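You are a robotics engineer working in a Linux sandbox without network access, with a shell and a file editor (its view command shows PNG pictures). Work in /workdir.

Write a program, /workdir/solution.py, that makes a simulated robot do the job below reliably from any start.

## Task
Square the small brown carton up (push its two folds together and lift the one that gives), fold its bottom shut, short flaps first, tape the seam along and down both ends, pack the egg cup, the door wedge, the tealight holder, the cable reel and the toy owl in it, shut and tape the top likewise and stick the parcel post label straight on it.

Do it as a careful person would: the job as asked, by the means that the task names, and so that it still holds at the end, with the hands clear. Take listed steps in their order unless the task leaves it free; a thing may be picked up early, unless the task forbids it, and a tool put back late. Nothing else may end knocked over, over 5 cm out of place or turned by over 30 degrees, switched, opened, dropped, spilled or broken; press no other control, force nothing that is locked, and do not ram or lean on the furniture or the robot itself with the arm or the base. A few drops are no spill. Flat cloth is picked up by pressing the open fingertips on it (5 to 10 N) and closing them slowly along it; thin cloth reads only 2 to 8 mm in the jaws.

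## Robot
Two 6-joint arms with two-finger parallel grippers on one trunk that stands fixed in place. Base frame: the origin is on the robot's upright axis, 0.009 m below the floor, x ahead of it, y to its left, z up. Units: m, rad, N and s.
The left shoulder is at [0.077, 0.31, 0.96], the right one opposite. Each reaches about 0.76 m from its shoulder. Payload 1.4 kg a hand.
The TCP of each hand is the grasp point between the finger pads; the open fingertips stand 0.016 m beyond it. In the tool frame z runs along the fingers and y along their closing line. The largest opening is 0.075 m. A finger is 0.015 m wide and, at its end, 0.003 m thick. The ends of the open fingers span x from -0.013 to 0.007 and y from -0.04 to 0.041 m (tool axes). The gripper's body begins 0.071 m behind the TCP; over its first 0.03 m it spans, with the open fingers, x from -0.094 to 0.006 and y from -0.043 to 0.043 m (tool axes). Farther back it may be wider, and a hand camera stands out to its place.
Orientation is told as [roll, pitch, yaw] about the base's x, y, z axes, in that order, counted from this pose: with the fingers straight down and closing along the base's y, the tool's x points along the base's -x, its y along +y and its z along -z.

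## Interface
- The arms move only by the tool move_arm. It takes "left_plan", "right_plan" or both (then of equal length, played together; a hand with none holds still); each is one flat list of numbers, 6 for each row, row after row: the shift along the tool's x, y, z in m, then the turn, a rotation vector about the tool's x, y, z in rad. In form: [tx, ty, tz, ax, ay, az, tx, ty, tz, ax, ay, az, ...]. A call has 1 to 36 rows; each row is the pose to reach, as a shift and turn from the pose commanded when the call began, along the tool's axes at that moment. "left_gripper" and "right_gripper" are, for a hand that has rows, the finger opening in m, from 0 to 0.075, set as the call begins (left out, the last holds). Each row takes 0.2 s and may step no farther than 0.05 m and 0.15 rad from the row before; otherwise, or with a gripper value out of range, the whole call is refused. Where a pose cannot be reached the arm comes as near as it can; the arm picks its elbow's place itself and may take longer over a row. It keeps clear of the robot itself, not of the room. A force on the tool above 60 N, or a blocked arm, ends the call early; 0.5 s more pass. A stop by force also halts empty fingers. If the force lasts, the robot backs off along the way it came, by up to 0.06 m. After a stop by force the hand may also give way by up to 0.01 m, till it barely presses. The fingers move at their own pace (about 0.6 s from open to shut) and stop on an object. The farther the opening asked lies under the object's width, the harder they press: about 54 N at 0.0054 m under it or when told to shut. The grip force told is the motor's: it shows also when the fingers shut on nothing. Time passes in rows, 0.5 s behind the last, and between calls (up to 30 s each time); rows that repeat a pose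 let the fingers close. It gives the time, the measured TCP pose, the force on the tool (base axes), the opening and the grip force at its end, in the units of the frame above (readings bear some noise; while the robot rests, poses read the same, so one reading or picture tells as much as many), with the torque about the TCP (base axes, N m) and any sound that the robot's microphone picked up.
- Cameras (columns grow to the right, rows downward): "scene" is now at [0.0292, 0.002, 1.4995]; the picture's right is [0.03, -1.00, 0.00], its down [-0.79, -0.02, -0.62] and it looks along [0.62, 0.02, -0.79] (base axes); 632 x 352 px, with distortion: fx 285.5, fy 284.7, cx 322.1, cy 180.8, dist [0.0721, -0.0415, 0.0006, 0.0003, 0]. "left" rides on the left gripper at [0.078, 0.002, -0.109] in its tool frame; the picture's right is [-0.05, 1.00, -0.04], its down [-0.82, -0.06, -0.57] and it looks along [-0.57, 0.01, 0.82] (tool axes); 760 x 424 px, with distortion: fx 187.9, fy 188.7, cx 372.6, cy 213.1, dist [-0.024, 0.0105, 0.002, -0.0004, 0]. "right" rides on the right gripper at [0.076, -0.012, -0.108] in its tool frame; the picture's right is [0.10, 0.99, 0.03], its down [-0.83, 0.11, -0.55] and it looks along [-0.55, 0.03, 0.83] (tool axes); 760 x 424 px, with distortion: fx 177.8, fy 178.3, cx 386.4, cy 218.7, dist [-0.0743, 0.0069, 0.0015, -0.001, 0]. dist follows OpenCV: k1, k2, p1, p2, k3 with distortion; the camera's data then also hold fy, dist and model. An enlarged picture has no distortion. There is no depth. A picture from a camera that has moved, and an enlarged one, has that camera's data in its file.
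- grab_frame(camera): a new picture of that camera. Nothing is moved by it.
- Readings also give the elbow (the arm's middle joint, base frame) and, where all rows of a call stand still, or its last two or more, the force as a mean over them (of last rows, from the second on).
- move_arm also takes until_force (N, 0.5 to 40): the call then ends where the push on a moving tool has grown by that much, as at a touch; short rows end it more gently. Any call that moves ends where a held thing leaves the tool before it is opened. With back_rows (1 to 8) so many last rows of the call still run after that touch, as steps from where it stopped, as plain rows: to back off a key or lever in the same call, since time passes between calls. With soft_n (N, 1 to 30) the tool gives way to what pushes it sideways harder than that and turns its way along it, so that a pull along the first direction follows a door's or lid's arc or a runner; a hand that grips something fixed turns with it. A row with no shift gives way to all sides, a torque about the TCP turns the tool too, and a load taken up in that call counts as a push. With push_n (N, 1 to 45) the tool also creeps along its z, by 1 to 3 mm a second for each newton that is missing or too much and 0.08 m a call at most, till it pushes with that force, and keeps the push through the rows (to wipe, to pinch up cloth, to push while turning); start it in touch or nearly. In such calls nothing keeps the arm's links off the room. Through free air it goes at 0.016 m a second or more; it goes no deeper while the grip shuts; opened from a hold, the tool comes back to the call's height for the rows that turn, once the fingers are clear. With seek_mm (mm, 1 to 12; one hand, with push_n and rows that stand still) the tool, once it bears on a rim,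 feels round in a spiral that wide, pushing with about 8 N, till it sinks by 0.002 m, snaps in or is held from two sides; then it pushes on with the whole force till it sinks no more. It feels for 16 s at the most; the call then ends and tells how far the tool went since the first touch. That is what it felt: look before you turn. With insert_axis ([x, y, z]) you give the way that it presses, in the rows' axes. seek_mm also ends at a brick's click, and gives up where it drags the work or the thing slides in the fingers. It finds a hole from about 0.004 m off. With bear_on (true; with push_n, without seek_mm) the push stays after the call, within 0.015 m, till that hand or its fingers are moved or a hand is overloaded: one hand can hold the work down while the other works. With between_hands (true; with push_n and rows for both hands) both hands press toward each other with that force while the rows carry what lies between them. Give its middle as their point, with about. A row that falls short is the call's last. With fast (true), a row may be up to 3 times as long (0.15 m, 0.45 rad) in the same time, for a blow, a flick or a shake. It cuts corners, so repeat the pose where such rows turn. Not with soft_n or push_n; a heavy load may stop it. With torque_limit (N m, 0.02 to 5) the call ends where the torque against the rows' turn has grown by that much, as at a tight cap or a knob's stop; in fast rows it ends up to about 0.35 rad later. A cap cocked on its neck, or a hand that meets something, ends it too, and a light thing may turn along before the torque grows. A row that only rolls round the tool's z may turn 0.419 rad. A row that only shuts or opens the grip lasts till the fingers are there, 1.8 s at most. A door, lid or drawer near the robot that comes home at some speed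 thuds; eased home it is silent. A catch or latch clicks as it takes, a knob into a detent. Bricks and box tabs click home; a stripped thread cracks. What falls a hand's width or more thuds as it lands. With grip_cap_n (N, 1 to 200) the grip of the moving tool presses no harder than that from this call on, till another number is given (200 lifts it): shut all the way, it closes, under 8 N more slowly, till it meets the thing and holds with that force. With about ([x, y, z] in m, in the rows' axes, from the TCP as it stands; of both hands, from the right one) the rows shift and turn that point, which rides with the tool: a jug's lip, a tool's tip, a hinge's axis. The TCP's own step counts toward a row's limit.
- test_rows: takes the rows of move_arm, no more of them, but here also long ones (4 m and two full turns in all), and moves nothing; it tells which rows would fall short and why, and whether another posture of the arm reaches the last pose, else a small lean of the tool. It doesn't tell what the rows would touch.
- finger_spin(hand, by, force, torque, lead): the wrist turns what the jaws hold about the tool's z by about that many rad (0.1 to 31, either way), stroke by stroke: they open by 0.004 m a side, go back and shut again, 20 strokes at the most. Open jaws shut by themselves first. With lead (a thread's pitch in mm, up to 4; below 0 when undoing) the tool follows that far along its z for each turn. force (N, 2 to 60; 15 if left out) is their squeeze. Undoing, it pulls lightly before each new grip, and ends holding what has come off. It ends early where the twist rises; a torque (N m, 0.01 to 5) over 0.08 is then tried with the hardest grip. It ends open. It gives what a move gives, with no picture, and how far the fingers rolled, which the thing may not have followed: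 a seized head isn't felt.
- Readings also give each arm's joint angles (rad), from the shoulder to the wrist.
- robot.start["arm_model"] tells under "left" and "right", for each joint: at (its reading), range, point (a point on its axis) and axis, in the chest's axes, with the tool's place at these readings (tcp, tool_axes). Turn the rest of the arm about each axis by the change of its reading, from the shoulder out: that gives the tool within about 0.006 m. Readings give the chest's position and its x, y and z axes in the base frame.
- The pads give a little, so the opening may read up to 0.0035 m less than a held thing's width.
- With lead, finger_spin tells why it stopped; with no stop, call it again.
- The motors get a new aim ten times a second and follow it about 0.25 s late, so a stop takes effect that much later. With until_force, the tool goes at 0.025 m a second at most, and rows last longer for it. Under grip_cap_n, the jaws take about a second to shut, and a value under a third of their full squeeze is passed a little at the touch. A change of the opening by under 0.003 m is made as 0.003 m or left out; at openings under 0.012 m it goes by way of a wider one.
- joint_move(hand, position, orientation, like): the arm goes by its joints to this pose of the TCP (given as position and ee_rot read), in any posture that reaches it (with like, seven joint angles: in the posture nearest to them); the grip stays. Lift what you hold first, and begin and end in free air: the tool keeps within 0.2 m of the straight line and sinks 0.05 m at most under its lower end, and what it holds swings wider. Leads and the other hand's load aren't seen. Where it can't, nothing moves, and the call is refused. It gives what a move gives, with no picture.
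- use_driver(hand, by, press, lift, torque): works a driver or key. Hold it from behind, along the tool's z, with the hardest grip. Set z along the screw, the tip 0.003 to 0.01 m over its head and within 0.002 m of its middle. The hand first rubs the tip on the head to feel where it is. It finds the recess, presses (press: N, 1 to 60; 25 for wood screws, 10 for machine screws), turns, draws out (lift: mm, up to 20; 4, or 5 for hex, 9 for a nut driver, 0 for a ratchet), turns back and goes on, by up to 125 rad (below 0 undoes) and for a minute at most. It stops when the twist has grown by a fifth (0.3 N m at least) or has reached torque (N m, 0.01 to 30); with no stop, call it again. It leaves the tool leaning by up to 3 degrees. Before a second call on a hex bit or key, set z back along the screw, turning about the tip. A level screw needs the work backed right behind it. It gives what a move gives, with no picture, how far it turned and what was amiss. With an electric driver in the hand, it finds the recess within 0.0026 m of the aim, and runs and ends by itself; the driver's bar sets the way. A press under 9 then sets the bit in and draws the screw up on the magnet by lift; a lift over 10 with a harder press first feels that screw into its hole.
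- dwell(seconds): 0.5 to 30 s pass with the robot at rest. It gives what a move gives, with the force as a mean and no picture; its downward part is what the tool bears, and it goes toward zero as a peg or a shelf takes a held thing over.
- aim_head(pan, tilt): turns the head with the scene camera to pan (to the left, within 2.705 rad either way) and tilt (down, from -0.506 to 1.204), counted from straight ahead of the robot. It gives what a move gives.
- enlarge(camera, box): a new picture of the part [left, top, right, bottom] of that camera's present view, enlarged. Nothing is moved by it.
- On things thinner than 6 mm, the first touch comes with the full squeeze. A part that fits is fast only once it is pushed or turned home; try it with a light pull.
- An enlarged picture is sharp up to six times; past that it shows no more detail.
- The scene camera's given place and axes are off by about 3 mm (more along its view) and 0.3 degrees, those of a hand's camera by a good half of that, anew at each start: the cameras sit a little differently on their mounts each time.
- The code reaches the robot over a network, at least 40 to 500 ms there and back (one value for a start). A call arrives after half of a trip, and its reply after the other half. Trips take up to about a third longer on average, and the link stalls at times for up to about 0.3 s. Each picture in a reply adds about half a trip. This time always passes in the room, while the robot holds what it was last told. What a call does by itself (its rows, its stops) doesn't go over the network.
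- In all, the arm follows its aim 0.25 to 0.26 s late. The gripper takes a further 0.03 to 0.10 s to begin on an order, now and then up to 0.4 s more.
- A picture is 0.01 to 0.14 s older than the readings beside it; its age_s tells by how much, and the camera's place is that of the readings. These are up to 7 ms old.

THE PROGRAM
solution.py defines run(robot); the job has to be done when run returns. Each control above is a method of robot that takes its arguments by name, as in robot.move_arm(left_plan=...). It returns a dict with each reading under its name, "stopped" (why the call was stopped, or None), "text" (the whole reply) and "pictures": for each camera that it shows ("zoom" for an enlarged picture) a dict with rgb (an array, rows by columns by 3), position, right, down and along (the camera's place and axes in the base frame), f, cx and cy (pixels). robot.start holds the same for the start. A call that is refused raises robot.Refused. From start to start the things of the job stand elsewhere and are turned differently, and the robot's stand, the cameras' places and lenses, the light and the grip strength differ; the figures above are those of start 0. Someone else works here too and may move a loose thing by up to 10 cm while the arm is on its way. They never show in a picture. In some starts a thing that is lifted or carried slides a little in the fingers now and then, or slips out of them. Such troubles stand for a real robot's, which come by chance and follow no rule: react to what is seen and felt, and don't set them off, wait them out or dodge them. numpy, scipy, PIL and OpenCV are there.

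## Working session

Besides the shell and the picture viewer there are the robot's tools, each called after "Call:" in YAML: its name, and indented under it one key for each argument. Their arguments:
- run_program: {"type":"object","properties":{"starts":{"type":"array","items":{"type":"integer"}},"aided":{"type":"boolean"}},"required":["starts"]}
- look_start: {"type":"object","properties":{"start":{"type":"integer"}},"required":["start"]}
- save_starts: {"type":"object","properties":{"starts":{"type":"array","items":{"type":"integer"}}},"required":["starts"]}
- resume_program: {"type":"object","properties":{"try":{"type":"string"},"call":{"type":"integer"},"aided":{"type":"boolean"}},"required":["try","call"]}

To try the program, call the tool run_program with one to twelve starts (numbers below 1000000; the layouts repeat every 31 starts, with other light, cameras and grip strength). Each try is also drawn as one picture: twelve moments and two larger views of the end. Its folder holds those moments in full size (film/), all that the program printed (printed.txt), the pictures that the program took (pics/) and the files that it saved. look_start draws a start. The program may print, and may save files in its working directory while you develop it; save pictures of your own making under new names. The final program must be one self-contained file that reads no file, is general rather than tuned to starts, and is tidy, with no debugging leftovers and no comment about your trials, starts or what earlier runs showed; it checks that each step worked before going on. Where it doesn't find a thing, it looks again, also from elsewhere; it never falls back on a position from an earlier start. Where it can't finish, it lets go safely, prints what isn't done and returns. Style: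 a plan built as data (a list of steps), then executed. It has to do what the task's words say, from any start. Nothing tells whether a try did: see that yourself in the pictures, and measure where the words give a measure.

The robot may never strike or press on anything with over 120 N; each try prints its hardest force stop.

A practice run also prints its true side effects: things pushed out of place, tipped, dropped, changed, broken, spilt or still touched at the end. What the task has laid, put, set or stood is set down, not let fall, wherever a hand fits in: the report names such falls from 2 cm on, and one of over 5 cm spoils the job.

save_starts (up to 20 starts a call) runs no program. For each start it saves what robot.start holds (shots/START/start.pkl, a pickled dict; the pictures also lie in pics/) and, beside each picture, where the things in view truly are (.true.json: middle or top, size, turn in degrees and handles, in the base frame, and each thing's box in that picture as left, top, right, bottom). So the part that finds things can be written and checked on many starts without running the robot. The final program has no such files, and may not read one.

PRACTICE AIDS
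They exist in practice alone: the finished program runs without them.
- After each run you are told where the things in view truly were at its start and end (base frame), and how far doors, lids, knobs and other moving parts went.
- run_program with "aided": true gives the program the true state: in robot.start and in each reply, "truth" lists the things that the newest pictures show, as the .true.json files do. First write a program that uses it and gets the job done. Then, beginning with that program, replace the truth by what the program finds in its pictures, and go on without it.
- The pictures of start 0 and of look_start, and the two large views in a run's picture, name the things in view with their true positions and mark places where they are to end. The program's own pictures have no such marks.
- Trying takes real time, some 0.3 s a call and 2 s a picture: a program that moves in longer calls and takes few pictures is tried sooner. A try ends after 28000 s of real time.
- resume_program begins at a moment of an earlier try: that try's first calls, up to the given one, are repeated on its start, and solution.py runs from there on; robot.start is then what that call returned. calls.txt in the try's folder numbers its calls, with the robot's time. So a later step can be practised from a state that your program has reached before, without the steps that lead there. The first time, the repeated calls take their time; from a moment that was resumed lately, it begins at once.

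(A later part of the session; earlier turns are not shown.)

```bash
cd /workdir && cat src/bench.py src/main.py src/dev.py
```

```text
from touch import *  # LOCAL

# ---------------------------------------------------------------- what is known of the table


class Bench:
    """The table and the things on it, as the head's camera places them."""

    def __init__(self, rig):
        self.rig = rig
        self.items, self.load, self.taken = {}, dict.fromkeys(HANDS), {}
        self.wide = self.view = self.level = self.table = self.tray = self.spot = self.packing_spot = self.squaring_place = None
        self.carton = self.shapes = self.gun = self.gun_home = self.gun_rest = self.label = self.label_plan = None
        self.attempt = 0

    def view_of(self, point, half):
        """An enlarged picture from the head, this far (rad) to either side of a point."""
        wide = self.wide
        reach = min(half * wide.K[0, 0], wide.w / 2 - 1) * vec(1, wide.h / wide.w)
        middle = np.clip(wide.project(point), reach, vec(wide.w, wide.h) - reach)
        self.view = self.rig.look('scene', [*middle - reach, *middle + reach])
        return self.view

    def overview(self):
        return self.view_of(self.wide.pose.at(0, 0, 1), 0.8)

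    def hand_view(self, hand, points, side=UP, boxes=()):
        rig = self.rig
        rig.travel(hand, rig.arm[hand].forward(viewing_postures(rig, hand, points, side, boxes)[0]))
        return rig.look(hand)

    def seek(self, name, see, place, half, hand=None):
        """Looks where a thing should be, then all over the table with the arms aside, then through the free hands."""
        found = hand and see(self.rig.look(hand)) or see(self.view_of(place, half))
        if not found:
            self.rig.park()
            found = see(self.view_of(place, half)) or see(self.overview())
            found = found and (see(self.view_of(getattr(found, 'pose', found).p, half)) or found)
        for hand, y in zip(HANDS, (0.1, -0.45)):
            if not found and self.load[hand] is None:
                found = see(self.hand_view(hand, ring(0.2, 0) + vec(self.table.at(0.2, 0.65, 0)[0], y, self.level)))
                self.rig.park(hand)
        if not found:
            raise Failed('the %s is not to be seen' % name)
        return found

    def find_table(self):
        """Turns the head till it sees the flat carton, whose size tells the table's height."""
        guess = self.rig.now['chest position'][2] - 0.22
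        for pan in (-0.3, 0.1, -0.7):
            self.rig.call('aim_head', pan=pan, tilt=1.0)
            self.wide = self.rig.look('scene')
            view = self.overview()
            carton = search_carton(view, guess, card_votes(view, guess, [], 4), 4, flat_carton(0.5, 0, guess, -90 * DEG), range(-80, 90, 10))
            found = see_level(self.view_of(carton.pose.p, 0.42), carton, guess)
            if found:
                self.level, self.table = found[0], see_table(self.wide, found[0])
                self.rig.obstacles['table'] = [Box(self.table * Pose([0.4, 0.66, -0.3]), (0.41, 0.68, 0.3))]
                self.rig.obstacles['back'] = [Box(self.table * Pose([0.7, 1.0, 0]), (0.21, 0.35, 0.08))]
                return self.expect(found[1])
        raise Failed('the carton is not to be seen')

    def expect(self, carton, *others):
        """The carton should be like this from now on, though it may turn out like one of the others."""
        self.carton = carton.renamed()
        self.shapes = [self.carton] + [other.renamed() for other in others]
        self.rig.obstacles['carton'] = carton.panels()

    def see_carton(self, view):
        others = [box for name in ('tape gun', 'leaflet', *ITEMS) for box in self.rig.obstacles.get(name, ())]
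        return see_carton(view, self.level, others, self.shapes)

    def find_carton(self):
        self.expect(self.seek('carton', self.see_carton, self.carton.pose.p, 0.47))
        compare(self)  # DEV
        return self.carton

    def confirm_carton(self):
        """Makes sure that the carton was not moved while the arms were on their way."""
        pose, seen = self.carton.pose, self.see_carton(self.view_of(self.carton.pose.p, 0.47))
        if seen and (norm(seen.pose.p - pose.p) > 0.012 or seen.pose.angle_to(pose) > 7 * DEG):
            self.expect(seen)
            raise Failed('the carton has been moved')

    def floor(self, point):
        """The height that a loose thing stands at there; None where none can be."""
        if self.rig.obstacles['table'][0].distance(point) > 0.04 or self.gun and self.load['right'] != 'tape gun' and \
                min(box.distance(point) for box in gun_boxes(self.gun)) < 0.015:
            return None
        return self.level + 0.004 * (self.tray is None or self.tray.distance(point) < 0.01)

    def find_item(self, name, hand=None):
        place = self.items[name].pose.p if name in self.items else self.table.at(0.2, 1.05, 0)
        item = self.seek(name, lambda view: see_item(view, self.level, name, self.floor), place, 0.3, hand)
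        self.items[name], self.rig.obstacles[name] = item, [item]
        return item

    def find_gun(self, hand=None):
        place = self.gun.at(0.07, 0, 0) if self.gun else self.table.at(0.25, 0.3, 0)
        self.gun = self.seek('tape gun', lambda view: see_gun(view, self.level), place, 0.35, hand)
        self.rig.obstacles['tape gun'] = gun_boxes(self.gun)
        return self.gun

    def see_label(self, view=None):
        return see_label(view or self.view_of(self.label.p, 0.22), self.level, self.level + FEEDER_HEIGHT)

    def find_label(self):
        place = self.label.p if self.label else self.table.at(0.4, 0.8, FEEDER_HEIGHT)
        self.label = self.seek('label', self.see_label, place, 0.22)
        self.rig.obstacles['feeder'] = [Box(self.label * Pose([0.026, 0, -FEEDER_HEIGHT / 2]), (0.06, 0.06, FEEDER_HEIGHT / 2))]
        return self.label

    def hold(self, hand, name, pose):
        """Notes that the hand has gripped a thing in this pose."""
        rig, self.load[hand], self.taken[hand] = self.rig, name, pose
        del rig.obstacles[name]
        if name in ITEMS:
            item = self.items[name]
            ends = item.pose.at(np.outer((-1, 1), (item.half[0] - item.half[1]) * AHEAD))
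            rig.held[hand] = np.c_[pose.local(ends), np.full(2, item.half[1] + 0.003)]
        else:
            self.gun_home = self.gun_home or self.gun
            rig.held[hand] = np.c_[pose.local(self.gun.at(GUN_BALLS[:, :3])), GUN_BALLS[:, 3]]
            rig.payload[hand] = (GUN_WEIGHT, pose.local(self.gun.at(0.1, 0.01, 0)))

    def let_go(self, hand, pose=None):
        """Notes that the hand's load now stands where the hand has this pose or, with no pose, that it is lost."""
        rig, name = self.rig, self.load[hand]
        self.load[hand], rig.held[hand], rig.payload[hand] = None, None, (0.0, np.zeros(3))
        if pose and name in ITEMS:
            self.items[name] = Box(pose * self.taken[hand].inv() * self.items[name].pose, self.items[name].half)
            rig.obstacles[name] = [self.items[name]]
        elif pose:
            self.gun = pose * self.taken[hand].inv() * self.gun
            rig.obstacles[name] = gun_boxes(self.gun)

    def has_lost(self, hand):
        return self.load[hand] not in (None, 'label') and self.rig.width(hand) < 0.01

    def confirm_load(self, hand):
        require(not self.has_lost(hand), 'the %s has slipped out of the hand' % self.load[hand])

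    def free_spot(self, wish, radius, inset, ignore=(), shape=((0, 0, 0),)):
        """The place nearest to this one that leaves so much room round a shape and lies so far from the table's edge."""
        steps = np.arange(-0.25, 0.25, 0.005)
        spots = np.array([(wish[0] + x, wish[1] + y, self.level + 0.012) for x in steps for y in steps])
        room = np.min([box.distance(spots[:, None] + shape).min(1) for name, boxes in self.rig.obstacles.items()
                       if name not in ('table', *ignore) for box in boxes], 0)
        lack = np.maximum(radius - room, 0) + np.maximum(inset - self.table.local(spots)[:, 0], 0)
        return spots[(norm(spots[:, :2] - wish[:2]) + 4 * lack).argmin(), :2]


def survey(bench):
    rig = bench.rig
    for hand in HANDS:
        rig.jump(hand, PARK[hand])
    bench.find_table()
    compare(bench, True)  # DEV
    rig.obstacles['leaflet'] = [see_leaflet(bench.wide, bench.level) or Box(bench.table * Pose([0.7, 0.5, 0]), (0.2, 0.3, 0.3))]
    bench.find_gun()
    bench.find_label()
    middle = np.mean([bench.find_item(name).pose.p for name in ITEMS], 0)
    bench.tray = see_tray(bench.view_of(middle, 0.3), bench.level, middle)
    rig.obstacles['tray'] = [bench.tray]
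    bench.spot = bench.free_spot(vec(0.37, -0.19), 0.165, 0.105, ('carton', 'tape gun'))
    bench.packing_spot = bench.free_spot(vec(0.37, bench.spot[1] - 0.12), 0.15, 0.095, ('carton', 'tape gun'))
    log('table', bench.table, 'spots', bench.spot, bench.packing_spot)  # DEV


def fit_arm(hand, views, carton, level):
    """The joint offsets, shift and camera mount with which all these pictures show the carton where it is."""
    arm, boxes = Arm(hand), carton.panels()

    def model(x):
        arm.shift = x[6:9]
        for view in views:
            view.pose = arm.forward(view.q + x[:6]) * Pose(x[9:12], rotv(x[12:])) * view.mount
            view.arms = arm.balls(view.q + x[:6], view.opening)
        return boxes

    spreads = vec(.008, .01, .012, .04, .025, .04, .012, .008, .01, .002, .002, .002, .003, .003, .003)
    return fit_outline(views, level, model, spreads, (0.2, 0.14, 0.08, 0.05, 0.03, 0.02, 0.015))


def calibrate(bench, hand):
    """Learns where the hand truly is, by looking at the flat carton in postures as unlike as can be."""
    rig, carton = bench.rig, bench.find_carton()
    rim = carton.pose.at([(u, 0, v) for u in np.linspace(-.185, .185, 7) for v in (-.125, .125)] +
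                         [(u, 0, v) for u in (-.185, .185) for v in (-.09, -.03, .03, .09)])
    rig.obstacles['carton'] = [Box(bench.table * Pose([0.4, 0.66, 0]), (0.45, 0.7, 0.08))]
    postures, picked, views = viewing_postures(rig, hand, rim)[:100], [0], []
    while len(picked) < 6:
        picked.append(norm((postures[:, None] - postures[picked]) * [2, 2, 2, 1, 1, .7]).min(1).argmax())
    for q in sorted(postures[picked], key=lambda q: q[5]):
        rig.travel(hand, rig.arm[hand].forward(q))
        rig.wait(0.5)
        views.append(rig.look(hand))
        views[-1].q, views[-1].opening = rig.read_joints(hand), rig.width(hand)
    rig.park(hand)
    bench.expect(carton)
    bench.confirm_carton()
    x, share = fit_arm(hand, views, carton, bench.level)
    log('calib', hand, np.round(x[:6] / DEG, 1), np.round(x[6:12] * 1000, 1), '%.2f' % share)  # DEV
    require(share > 0.6 - 0.04 * bench.attempt, 'the %s hand does not find the carton where the head saw it' % hand)
    rig.offset[hand], rig.arm[hand].shift, rig.lens[hand] = x[:6], x[6:9], Pose(x[9:12], rotv(x[12:]))
    rig.aim[hand] = Aim(rig.pose(hand))
    rig.travel(hand, PARK[hand])
from label import *  # LOCAL

# ---------------------------------------------------------------- the plan

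ATTEMPTS = 5


def shutting(end, peak, seconds):
    return [('fold the short %s flaps' % end, fold_short_flaps, peak, seconds),
            ('fold the long %s flaps' % end, fold_long_flaps, peak, seconds),
            ('tape the %s seam from one end' % end, tape_end),
            ('turn the carton end for end', half_turn),
            ('tape the %s seam from the other end' % end, tape_end)]


PLAN = [('find the things', survey),
        ('calibrate the left hand', calibrate, 'left'),
        ('calibrate the right hand', calibrate, 'right'),
        ('lay the tape gun aside', lay_gun_aside),
        ('square the carton up', square_up),
        ('stand the carton bottom up', stand_bottom_up),
        ('lay the tape gun ready', lay_gun_ready),
        *shutting('bottom', 150, 30),
        ('turn the carton over', turn_over),
        *[('pack the ' + name, pack, name) for name in ITEMS],
        *shutting('top', 142, 120),
        ('stick the label on', stick_label),
        ('put the tape gun back', put_gun_back)]


def get_clear(bench):
    """Takes the hands off what they touch, lays what they hold back where it was and parks them."""
    rig = bench.rig
    for hand in reversed(HANDS):
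        if bench.has_lost(hand):
            bench.let_go(hand)
        if rig.room(hand, rig.joints(hand)[None], None, ('arm', 'stand'))[0] < 0.02:
            pose = rig.pose(hand).moved(-0.015 * unit(rig.aim[hand].force))
            rig.move({hand: [rig.pose(hand), pose, pose.back(0.02).moved(0.07 * UP)]}, step=0.012)
    for hand in HANDS:
        if bench.load[hand] not in (None, 'label'):
            lay_down(bench, hand, bench.taken[hand])
    rig.park()


def carry_out(bench, name, step, *arguments):
    """Tries a step till its own checks pass."""
    for bench.attempt in range(ATTEMPTS):
        bench.rig.whim = 0.15 * bench.attempt
        try:
            if bench.attempt:
                get_clear(bench)
                if bench.carton:
                    bench.find_carton()
            begin_step(bench, name)  # DEV
            step(bench, *arguments)
            return True
        except Failed as trouble:
            print('%s: %s' % (name, trouble))
            failed_step(bench, trouble)  # DEV
    return False


def run(robot):
    bench = Bench(Rig(robot))
    bench = dev_begin(bench, PLAN)  # DEV
    for k, step in enumerate(PLAN):
        if not carry_out(bench, *step):
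            carry_out(bench, 'let go', get_clear)
            print('Not done: %s.' % '; '.join(name for name, *_ in PLAN[k:]))
            return
    print('The parcel is packed, taped and labelled.')
# ---- development aids (not part of the final program) ----
import pickle, json, time, glob, os
np.set_printoptions(precision=4, suppress=True, linewidth=170)
Pose.__repr__ = lambda s: '[%.4f %.4f %.4f | %.1f %.1f %.1f]' % (*s.p, *np.degrees(to_rpy(s.R)))
_LOG = open('log.txt', 'w')
_STD = ('clock', 'left_', 'right_', 'chest', 'head pan', 'left joints allow', 'right joints allow')
_call0 = Rig.call
def log(*a):
    print(*a, file=_LOG); _LOG.flush()
def _short(n): return n.replace('small brown carton ', '').replace('small brown ', '')
def _call(self, name, **k):
    if not hasattr(self, 'n'):
        self.n = 0; self.T = {_short(t['name']): dict(t, n=0) for t in self.robot.start.get('truth', [])}
    self.n += 1
    try:
        r = _call0(self, name, **k)
    except Exception as e:
        log('#%d %s REFUSED %s' % (self.n, name, e)); raise
    extra = [l for l in r['text'].split('\n') if not l.startswith(_STD)] if name not in ('enlarge', 'grab_frame') else []
    opts = {a: (round(b, 4) if isinstance(b, float) else b) for a, b in k.items() if not a.endswith('_plan') and a not in ('position', 'orientation', 'like')}
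    s = '#%d %s t=%s %s' % (self.n, name, r.get('clock'), opts or '')
    if name not in ('enlarge', 'grab_frame') and 'left_position' in r:
        for h in HANDS:
            if h + '_plan' in k or k.get('hand') == h or name == 'dwell':
                s += '\n     %s %s F%s w%.4f' % (h[0], self.pose(h), r[h + '_wrist_force'], self.width(h))
    if extra: s += '\n     !! ' + ' | '.join(extra)
    log(s)
    for t in r.get('truth', []): self.T[_short(t['name'])] = dict(t, n=self.n)
    rec = {a: b for a, b in r.items() if a != 'pictures'}
    rec['name'] = name; rec['args'] = k; rec['n'] = self.n
    rec['cams'] = {c: {a: b for a, b in p.items() if a != 'rgb'} for c, p in r.get('pictures', {}).items()}
    rec['offset'] = {h: self.offset[h].copy() for h in HANDS}
    rec['sent'] = {h: (self.sent[h].p, self.sent[h].R) for h in HANDS}
    with open('rec.pkl', 'ab') as f: pickle.dump(rec, f)
    return r
Rig.call = _call
def truth0(robot):
    return {_short(t['name']): dict(t, n=0) for t in robot.start.get('truth', [])}
def zoom_at(g, cam, P, half, v=None):
    v = v or g.look(cam)
    c = v.project(np.asarray(P, float))
    hw = half; hh = half * v.h / v.w
    c = np.clip(c, [hw, hh], [v.w - hw, v.h - hh])
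    return g.look(cam, [c[0] - hw, c[1] - hh, c[0] + hw, c[1] + hh])
def angles(g):
    return ' '.join('%s:%s%s' % (''.join(w[0] for w in n.split()), int(t['now']), '' if t['n'] >= g.n - 3 else '?') for n, t in sorted(g.T.items()) if 'now' in t)
def _plain(o):
    if isinstance(o, dict): return {k: _plain(v) for k, v in o.items() if k != 'pictures'}
    if isinstance(o, (list, tuple)): return type(o)(_plain(v) for v in o)
    if type(o).__name__ in globals() and hasattr(o, '__dict__') and not isinstance(o, type):
        return {'__cls__': type(o).__name__, **{k: _plain(v) for k, v in o.__dict__.items() if k not in ('robot','rgb','shades','warm')}}
    return o
def _live(o):
    if isinstance(o, dict):
        d = {k: _live(v) for k, v in o.items() if k != '__cls__'}
        if '__cls__' not in o: return d
        x = object.__new__(globals()[o['__cls__']]); x.__dict__.update(d); return x
    if isinstance(o, (list, tuple)): return type(o)(_live(v) for v in o)
    return o
def checkpoint(g, state, tag=''):
    """state: anything; g is stored in it or beside it"""
    pickle.dump(_plain(state), open('ck_%d.pkl' % g.n, 'wb')); log('== CHECKPOINT', g.n, tag)
def restore(run, n):
    d = glob.glob('/workdir/runs/%s*' % run if 'start' not in run else '/workdir/runs/' + run)[0]
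    k = max(k for k in (int(f.split('ck_')[1][:-4]) for f in glob.glob(d + '/ck_*')) if k <= n)
    state = _live(pickle.load(open(d + '/ck_%d.pkl' % k, 'rb'))); g = getattr(state, 'rig', state)
    with open(d + '/rec.pkl', 'rb') as f:
        while g.n < n:
            r = pickle.load(f)
            if r['n'] <= k: continue
            g.n = r['n']
            if 'left_position' in r: g.now = r
            for t in r.get('truth', []): g.T[_short(t['name'])] = dict(t, n=g.n)
            for h in HANDS:
                if h + '_plan' in r['args']:
                    w = r['args'][h + '_plan'][-6:]; g.aim[h] = Aim(g.pose(h))
                    g.sent[h] = g.reading(h) if r['stopped'] or 'out of reach' in r['text'] else Pose(*r['sent'][h]) * Pose(w[:3], rotv(w[3:]))
    return state
def state(b,tag=''):
    g=b.rig; c=g.T.get('carton'); log('>>',tag,*[np.round(g.force(h),1) for h in HANDS],*((c['centre'],c['yaw'],c['tilt'],angles(g)) if c else ()))
def compare(b,first=False):
    g=b.rig; t=g.T.get('carton'); c=b.carton
    if not t: return
    if first: g.bias=c.pose.p-(vec(*t['centre'])+0.075*heading(t['yaw']*DEG)+[0,0,.0043]); log('bias',np.round(g.bias*1000,1))
    else: log('  true',np.round((c.pose.p-g.bias-t['centre'])*1000),t['yaw'],t['tilt'],angles(g))
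def true_item(b,name):
    t=b.rig.T.get(name); return t and (np.round(b.carton.pose.local(t['centre']+b.rig.bias),3),t['tilt'])
def begin_step(b,name):
    log('=====',name,'attempt',b.attempt,'call',getattr(b.rig,'n',0),'t',b.rig.now['clock'],'cpu %.0f'%time.process_time())
    if b.attempt==0 and hasattr(b.rig,'n') and name!='let go':
        b.index+=1; pickle.dump(_plain(b),open('ck_%d.pkl'%b.rig.n,'wb'))
    if b.index>=STOP or b.fails>=FAILS: raise SystemExit
def failed_step(b,trouble):
    log('XXXXX',trouble,'call',b.rig.n); b.fails+=1
    if b.carton: b.view_of(b.carton.pose.p,.42); state(b)
_require=require
def require(ok,trouble):
    if not ok and any(s in trouble for s in SOFT): log('SOFT',trouble)
    else: _require(ok,trouble)
def dev_begin(b,plan):
    b.index=b.fails=0
    if RESUME:
        robot=b.rig.robot; b=restore(*RESUME); b.rig.robot=robot; del plan[:b.index]; b.index-=1; b.fails=0; b.rig.__dict__.setdefault('random',np.random.default_rng(0))
    return b
def log_choice(hand,o,cost,costs):
    import sys; f=sys._getframe(2); n=f.f_code.co_name
    if n=='lead_by_flap': return
    if n!='plan_label' and f.f_back.f_code.co_name not in('pass_over','<dictcomp>'): log('choose',n,hand[0],np.round(o,2).tolist(),'%.2f'%cost,np.round(costs,1) if cost>1 else '')
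```

```bash
cd /workdir && cat src/find.py
```

```text
from see import *  # LOCAL

# ---------------------------------------------------------------- finding things in pictures

# A colour: its hue, how far from that it may be (degrees), and its least saturation.
CARD, YELLOW, GREEN = (38, 27, 0.16), (48, 17, 0.52), (132, 25, 0.25)
BLUE, PURPLE, PINK, ANY_COLOUR = (215, 24, 0.3), (278, 28, 0.2), (337, 27, 0.12), (0, 181, 0.2)


def shades(view, level):
    """Hue, saturation and brightness, with the table taken for grey."""
    if not hasattr(view, 'shades'):
        rgb, grey = cv2.GaussianBlur(view.rgb.astype(np.float32), (0, 0), 0.7), table_colour(view, level)
        view.shades = cv2.cvtColor(np.minimum(rgb / grey, 255 / grey.max()).astype(np.float32), cv2.COLOR_RGB2HSV)
    return view.shades


def coloured(view, level, colour):
    hue, saturation, brightness = np.moveaxis(shades(view, level), -1, 0)
    return (np.abs(wrap(hue - colour[0], 360)) < colour[1]) & (saturation > colour[2]) & (saturation * brightness > 0.18)


def white(view, level):
    _, saturation, brightness = np.moveaxis(shades(view, level), -1, 0)
    return (saturation < 0.15) & (brightness > min(1.6, 0.35 + 0.65 * np.percentile(brightness, 99.5)))


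def opened(mask, size, operation=cv2.MORPH_OPEN):
    disc = cv2.getStructuringElement(cv2.MORPH_ELLIPSE, (int(size) | 1,) * 2)
    return cv2.morphologyEx(mask.astype(np.uint8), operation, disc)


def bridged(mask, size):
    return opened(mask, size, cv2.MORPH_CLOSE)


def millimetre(view, level):
    """About how many pixels a millimetre on the table takes up."""
    return view.K[0, 0] / (view.pose.p[2] - level) / 1200


class Patch:
    """A connected part of a mask: the pixels of its hull, and its place and area if it lies at this height."""

    def __init__(self, view, contour, height):
        self.pixels = cv2.convexHull(contour)[:, 0].astype(float)
        self.points = view.on_level(self.pixels, height)
        middle, self.size, angle = cv2.minAreaRect(self.points[:, :2].astype(np.float32))
        self.pose = Pose([*middle, height], rot(UP, (angle + 90 * (self.size[1] > self.size[0])) * DEG))
        self.area = cv2.contourArea(view.on_level(contour[:, 0], height)[:, :2].astype(np.float32))


def patches(view, mask, height, least, most=1.0):
    contours = cv2.findContours(mask.astype(np.uint8), cv2.RETR_EXTERNAL, cv2.CHAIN_APPROX_SIMPLE)[0]
    found = [Patch(view, c, height) for c in contours if cv2.contourArea(c) > 25 and (view.rays(c[:, 0])[:, 2] < -0.1).all()]
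    return [patch for patch in found if least < patch.area < most]


def fit_hulls(view, seen, model, spreads):
    """Varies model(x), which gives points for each patch, till their hulls match; gives x and the misfit in m."""
    ways = np.array([heading(a)[:2] for a in np.arange(32) * math.pi / 16])
    reaches = [(patch.pixels @ ways.T).max(0) for patch in seen]
    x = np.zeros(len(spreads))
    for _ in range(2):
        parts = model(x * spreads)
        outermost = np.vstack([part[(view.project(part) @ ways.T).argmax(0)] for part in parts])
        visible = view.shows(outermost) & ~hidden(view, outermost)
        scale = np.mean(view.pose.local(outermost)[:, 2]) / view.K[0, 0]

        def misses(x):
            gaps = np.concatenate([(view.project(part) @ ways.T).max(0) - r for part, r in zip(model(x * spreads), reaches)])
            return scale * np.where(visible, gaps, np.minimum(gaps, 0))

        x = least_squares(lambda x: np.r_[misses(x) / 0.0015, x], x, loss='soft_l1').x
    return x * spreads, np.abs(misses(x)).mean() + 0.01 * (visible.mean() < 0.4)


def ring(radius, z, count=24):
    return np.array([radius * heading(a) + z * UP for a in np.arange(count) * 2 * math.pi / count])


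def level_pose(x, y, z, yaw):
    return Pose([x, y, z], rot(UP, yaw))


def trace(view, image, points):
    """A picture's values at these points, and zero where it doesn't show them."""
    return sample(image, view.project(points)) * view.shows(points)


def see_table(view, level):
    """The table's near right corner, with x across the table; its wooden edging is warmer than its top."""
    warm = cv2.GaussianBlur(shades(view, level)[..., 1] * coloured(view, level, (34, 35, 0)), (0, 0), 0.7)

    def edging(points, inward):
        return np.clip(trace(view, warm, points - 0.004 * inward) - trace(view, warm, points + 0.012 * inward), -0.05, 0.1).mean(-1) \
            - np.minimum(trace(view, warm, points + 0.03 * inward), 0.1).mean(-1) / 2

    fronts = [level_pose(x, -0.2, level, yaw) for x in np.arange(0.12, 0.5, 0.003) for yaw in np.arange(-25, 25, 0.4) * DEG]
    places, turns = np.array([f.p for f in fronts])[:, None], np.array([f.R for f in fronts])[:, None]
    front = fronts[edging(places + turns[..., 1] * np.linspace(-0.5, 0.7, 80)[:, None], turns[..., 0]).argmax()]
    rights = np.arange(-0.9, -0.4, 0.002)
    scores = edging(front.at([[(x, y, 0) for x in np.linspace(0.02, 0.7, 60)] for y in rights]), front.R[:, 1])
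    return front * Pose(rights[scores.argmax()] * LEFT)


def silhouette(view, boxes, shrink):
    mask = np.zeros((view.h // shrink, view.w // shrink), np.float32)
    for box in boxes:
        corners = (16 * ((view.project(box.corners()) + 0.5) / shrink - 0.5)).astype(np.int32)
        cv2.fillConvexPoly(mask, cv2.convexHull(corners), 1.0, shift=4)
    return mask


def card_votes(view, level, others, shrink):
    """A small picture: 1 on cardboard, -1 on the table and 0 where the arms, these boxes or bright things are."""
    size = (view.w // shrink, view.h // shrink)
    votes = np.where(coloured(view, level, CARD), 1, (coloured(view, level, ANY_COLOUR) | white(view, level)) - 1)
    votes = cv2.resize(votes[:size[1] * shrink].astype(np.float32), size, interpolation=cv2.INTER_AREA)
    pixels = (np.indices(size).T.reshape(-1, 2) + 0.5) * shrink
    return votes * ~hidden(view, view.on_level(pixels, level)).reshape(votes.shape) * (1 - silhouette(view, others, shrink))


def search_carton(view, level, votes, shrink, carton, turns):
    """Slides the carton's silhouette over the picture at each turn; gives the carton that covers most cardboard."""
    found, rim = [], len(votes) // 2
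    for turn in turns:
        pose = carton.pose.turned(UP, turn * DEG)
        for _ in range(2):
            scores = cv2.matchTemplate(np.pad(votes, rim, constant_values=-0.2), silhouette(view, carton.at(pose).panels(), shrink), cv2.TM_CCORR)
            _, score, _, shift = cv2.minMaxLoc(scores)
            pose = Pose(view.on_level(view.project(pose.p) + shrink * (vec(*shift) - rim), pose.p[2]), pose.R)
        found.append((score * (1 - abs(turn) / 3000), turn, pose))
    return carton.at(max(found)[2])


def fit_carton(view, level, carton):
    """The carton near this one that fits the picture best, and the share of its silhouette that fits."""
    def model(x):
        pose = Pose(carton.pose.p + vec(*x[:2], 0), rotv(x[2:5]) @ carton.pose.R)
        return Carton(pose, carton.corner + x[5], carton.flaps + x[6:].reshape(2, 4))

    loose = np.r_[1.5, np.abs(carton.flaps.ravel() - 90 * DEG) > 0.1] * (carton.corner > 5 * DEG)
    x, share = fit_outline([view], level, lambda x: model(x).panels(), np.r_[.02, .02, .01, .01, .15, 0.1 * loose + 0.001],
                           (0.07, 0.04, 0.02, 0.01, 0.005))
    return model(x), share


def see_carton(view, level, others, shapes):
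    """The carton in whichever of these shapes fits best; the first is tried where it is before all are sought."""
    votes = card_votes(view, level, others, 4)

    def fitted(shape):
        carton, share = fit_carton(view, level, shape)
        inside = silhouette(view, carton.panels(), 4)
        around = cv2.dilate(inside, np.ones((15, 15))) - inside
        wrong = (inside * (votes < -0.6)).sum() + (around * opened(votes > 0.6, 5)).sum()
        cover = 1 - wrong / max(1, (inside * (votes != 0)).sum())
        log('carton', carton.pose.p, 'yaw %.1f corner %.1f' % (bearing(carton.pose.R[:, 0]) / DEG, carton.corner / DEG), np.round(carton.flaps / DEG).ravel(), 'share %.2f cover %.2f' % (share, cover), 'off', np.round((carton.pose.p - shapes[0].pose.p) * 1000))  # DEV
        return min(share / 0.35, (cover - 0.7) / 0.2), carton

    best = fitted(shapes[0])
    if best[0] < 1.25:
        sought = [fitted(search_carton(view, level, votes, 4, shape, range(-90, 90, 10))) for shape in shapes]
        best = max([best] + sought, key=lambda fit: fit[0])
    return best[1] if best[0] > 1 else None


def flat_carton(x, y, level, yaw):
    along = heading(yaw)
    return Carton(Pose([x, y, level + 0.0061], np.column_stack([along, -UP, np.cross(UP, along)])))


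def see_level(view, carton, level):
    """The table's height, from how large the flat carton looks, and that carton."""
    def model(x):
        place = view.on_level(view.project(carton.pose.p), carton.pose.p[2] + x[2]) + vec(*x[:2], 0)
        return flat_carton(*place[:2], level + x[2], bearing(carton.pose.R[:, 0]) + x[3])

    x, share = fit_outline([view], level, lambda x: model(x).panels(), vec(.02, .02, .03, .1), (0.06, 0.03, 0.012, 0.006, 0.004))
    return (level + x[2], model(x)) if share > 0.6 else None


def turned_part(*rings):
    return np.vstack([ring(*r) for r in rings])


# Each thing's colour and the points of its hull, from the middle of its foot.
ITEMS = {'egg cup': (YELLOW, turned_part((.02, 0), (.023, .042))),
         'door wedge': (BLUE, vec(*[(x, y, z) for x, z in ((-.04, 0), (-.04, .032), (.04, 0), (.04, .003)) for y in (-.017, .017)])),
         'tealight holder': (PINK, turned_part((.024, 0), (.0275, .012), (.0225, .031))),
         'cable reel': (GREEN, turned_part((.026, 0), (.026, .026))),
         'toy owl': (PURPLE, turned_part((.014, .003), (.02, .014), (.02, .024), (.016, .034), (.008, .041)))}


def see_item(view, level, name, floor):
    """A box round the thing; floor(point) gives the height that it would stand at, or None where it cannot be."""
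    colour, hull = ITEMS[name]
    half, fits = np.ptp(hull, axis=0) / 2, []
    long = int(half[0] > 1.5 * half[1])
    masks = [bridged(opened(coloured(view, level, colour + vec(0, 0, more)), 3), 12 * millimetre(view, level)) for more in (0, 0.12)]
    for patch in (patch for mask in masks for patch in patches(view, mask, level + half[2], 0.0004, 0.008)):
        foot = floor(patch.pose.p)
        for turn in () if foot is None else (0, math.pi)[:1 + long]:
            def pose(x):
                return level_pose(*patch.pose.p[:2] + x[:2], foot, long * (bearing(patch.pose.R[:, 0]) + turn + x[2]))

            x, misfit = fit_hulls(view, [patch], lambda x: [pose(x).at(hull * (1 + x[3]))], vec(.03, .03, 1, .03))
            fits.append((misfit + 0.02 * abs(x[3]), Box(pose(x) * Pose(half * UP), half * (1 + x[3]))))
    misfit, box = min(fits, key=lambda fit: fit[0], default=(1, None))
    log('item', name, box and box.pose.p, '%.4f' % misfit)  # DEV
    return box if misfit < 0.009 else None


# The gun's axes: the origin in its handle, x toward its roller and z along its roll's axle.
HANDLE = np.vstack([Box(Pose([0.005, 0, 0.002]), (0.063, 0.0095, 0.0155)).corners(), ring(0.009, -0.027) + 0.057 * AHEAD])
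HUB = ring(0.0357, 0.028) + vec(0.127, 0.0265, 0)
GUN_BALLS = np.array([[x, 0, 0, .021] for x in (-.045, -.015, .015, .05)] +
                     [[.129 + .028 * math.cos(a), .0265 + .028 * math.sin(a), 0, .033] for a in np.arange(6) * math.pi / 3] +
                     [[.19, -.015, -.005, .026], [.225, -.025, .012, .02], [.225, -.025, -.012, .02]])
GUN_HEIGHT, GUN_WEIGHT = 0.029, 5.2


def gun_boxes(gun):
    return [Box(gun * Pose([.005, 0, 0]), (.066, .013, .018)), Box(gun * Pose([.125, .0265, 0]), (.057, .053, .029)),
            Box(gun * Pose([.21, -.015, 0]), (.04, .032, .029))]


def see_gun(view, level):
    """The lying gun, by its blue handle and the blue hub in its roll."""
    blue, fits = patches(view, opened(coloured(view, level, BLUE), 3), level + 0.05, 0.0012, 0.012), []
    for hub, handle in itertools.permutations(blue, 2):
        roll = hub.pose.p + ring(0.044, 0)
        if 0.08 < norm(hub.pose.p - handle.pose.p) < 0.18 and trace(view, coloured(view, level, CARD).astype(np.uint8), roll).mean() > 0.4:
            def pose(x):
                return level_pose(*handle.pose.p[:2] + x[:2], level + GUN_HEIGHT, bearing(hub.pose.p - handle.pose.p) - 0.2 + x[2])

            x, misfit = fit_hulls(view, [handle, hub], lambda x: [pose(x).at(HANDLE), pose(x).at(HUB)], vec(.05, .05, .5))
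            fits.append((misfit, pose(x)))
    misfit, gun = min(fits, key=lambda fit: fit[0], default=(1, None))
    log('gun', gun, '%.4f' % misfit)  # DEV
    return gun if misfit < 0.006 else None


# The label's axes: the origin in its middle, x from the end that is pinched to the other and z out of its print.
LABEL_LENGTH, LABEL_WIDTH, FEEDER_HEIGHT = 0.114, 0.076, 0.075
LABEL_HULL = np.vstack([ring(0.006, 0) + corner for corner in Box(Pose(np.zeros(3)), (0.051, 0.032, 0)).corners()[::2]])


def paper(view, level, height, least, most):
    """White patches with their print filled in and thin spurs taken off."""
    mask = bridged(white(view, level), 4 * millimetre(view, level))
    cv2.drawContours(mask, cv2.findContours(mask, cv2.RETR_EXTERNAL, cv2.CHAIN_APPROX_SIMPLE)[0], -1, 1, -1)
    return patches(view, opened(mask, 12 * millimetre(view, level)), height, least, most)


def see_label(view, level, height, ahead=AHEAD):
    """The label lying level at about this height, with its x more or less this way."""
    fits = []
    for patch in paper(view, level, height, 0.005, 0.012):
        def pose(x):
            return level_pose(*patch.pose.p + x[:3], bearing(patch.pose.R[:, 0] * np.sign(patch.pose.R[:, 0] @ ahead)) + x[3])

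        x, misfit = fit_hulls(view, [patch], lambda x: [pose(x).at(LABEL_HULL)], vec(.02, .02, .002, .3))
        fits.append((misfit, pose(x)))
    misfit, label = min(fits, key=lambda fit: fit[0], default=(1, None))
    log('label', label, '%.4f' % misfit)  # DEV
    return label if misfit < 0.005 else None


def see_leaflet(view, level):
    """A box round the leaflet on its stand."""
    corners = vec(*[(x, y, z) for x, z in ((0, 0), (0.12, 0.265)) for y in (-0.21, 0.21)])
    for patch in paper(view, level, level, 0.08, 2):
        if patch.pose.p[0] > 0.6:
            def pose(x):
                return level_pose(patch.points[:, 0].min() + x[0], patch.pose.p[1] + x[1], level, x[2])

            x, misfit = fit_hulls(view, [patch], lambda x: [pose(x).at(corners)], vec(.2, .2, .5))
            log('leaflet', pose(x), '%.4f' % misfit)  # DEV
            if misfit < 0.04:
                return Box(pose(x) * Pose([0.06, 0, 0.133], rot(LEFT, 24 * DEG)), (0.008, 0.215, 0.15))
    return None


def see_tray(view, level, middle):
    """A box round the tray, whose rim is a thin light line."""
    _, saturation, brightness = np.moveaxis(shades(view, level), -1, 0)
    rim = np.minimum(cv2.morphologyEx(brightness, cv2.MORPH_TOPHAT, np.ones((11, 11))), 0.2) * (saturation < 0.15)
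    rim, along = cv2.GaussianBlur(rim, (0, 0), 3), np.linspace(-0.9, 0.9, 12)
    outline = vec(0.112, 0.083, 0.015) * [p for a in along for side in (-1, 1) for p in ((a, side, 1), (side, a, 1))]
    places = np.array([(middle[0] + x, middle[1] + y, level) for x in np.arange(-.06, .061, .004) for y in np.arange(-.06, .061, .004)])
    yaws = np.arange(0, 180, 2) * DEG
    scores = np.array([trace(view, rim, places[:, None] + outline @ rot(UP, yaw).T).mean(1) for yaw in yaws])
    i, j = np.unravel_index(scores.argmax(), scores.shape)
    return Box(Pose(places[j] + 0.008 * UP, rot(UP, yaws[i])), (0.114, 0.085, 0.008))


def taped_share(view, level, points, across):
    """At how many of these points on the carton there is tape, which is of a deeper colour than the card beside it."""
    saturation = cv2.GaussianBlur(shades(view, level)[..., 1], (0, 0), 1.5)
    on, beside = (trace(view, saturation, points[:, None] + vec(*offsets)[:, None] * across)
                  for offsets in ((-0.006, 0.006), (-0.06, 0.06)))
    log('tape', np.round(on.min(1) - beside.min(1), 2))  # DEV
    return (on.min(1) - beside.min(1) > 0.1).mean()
```

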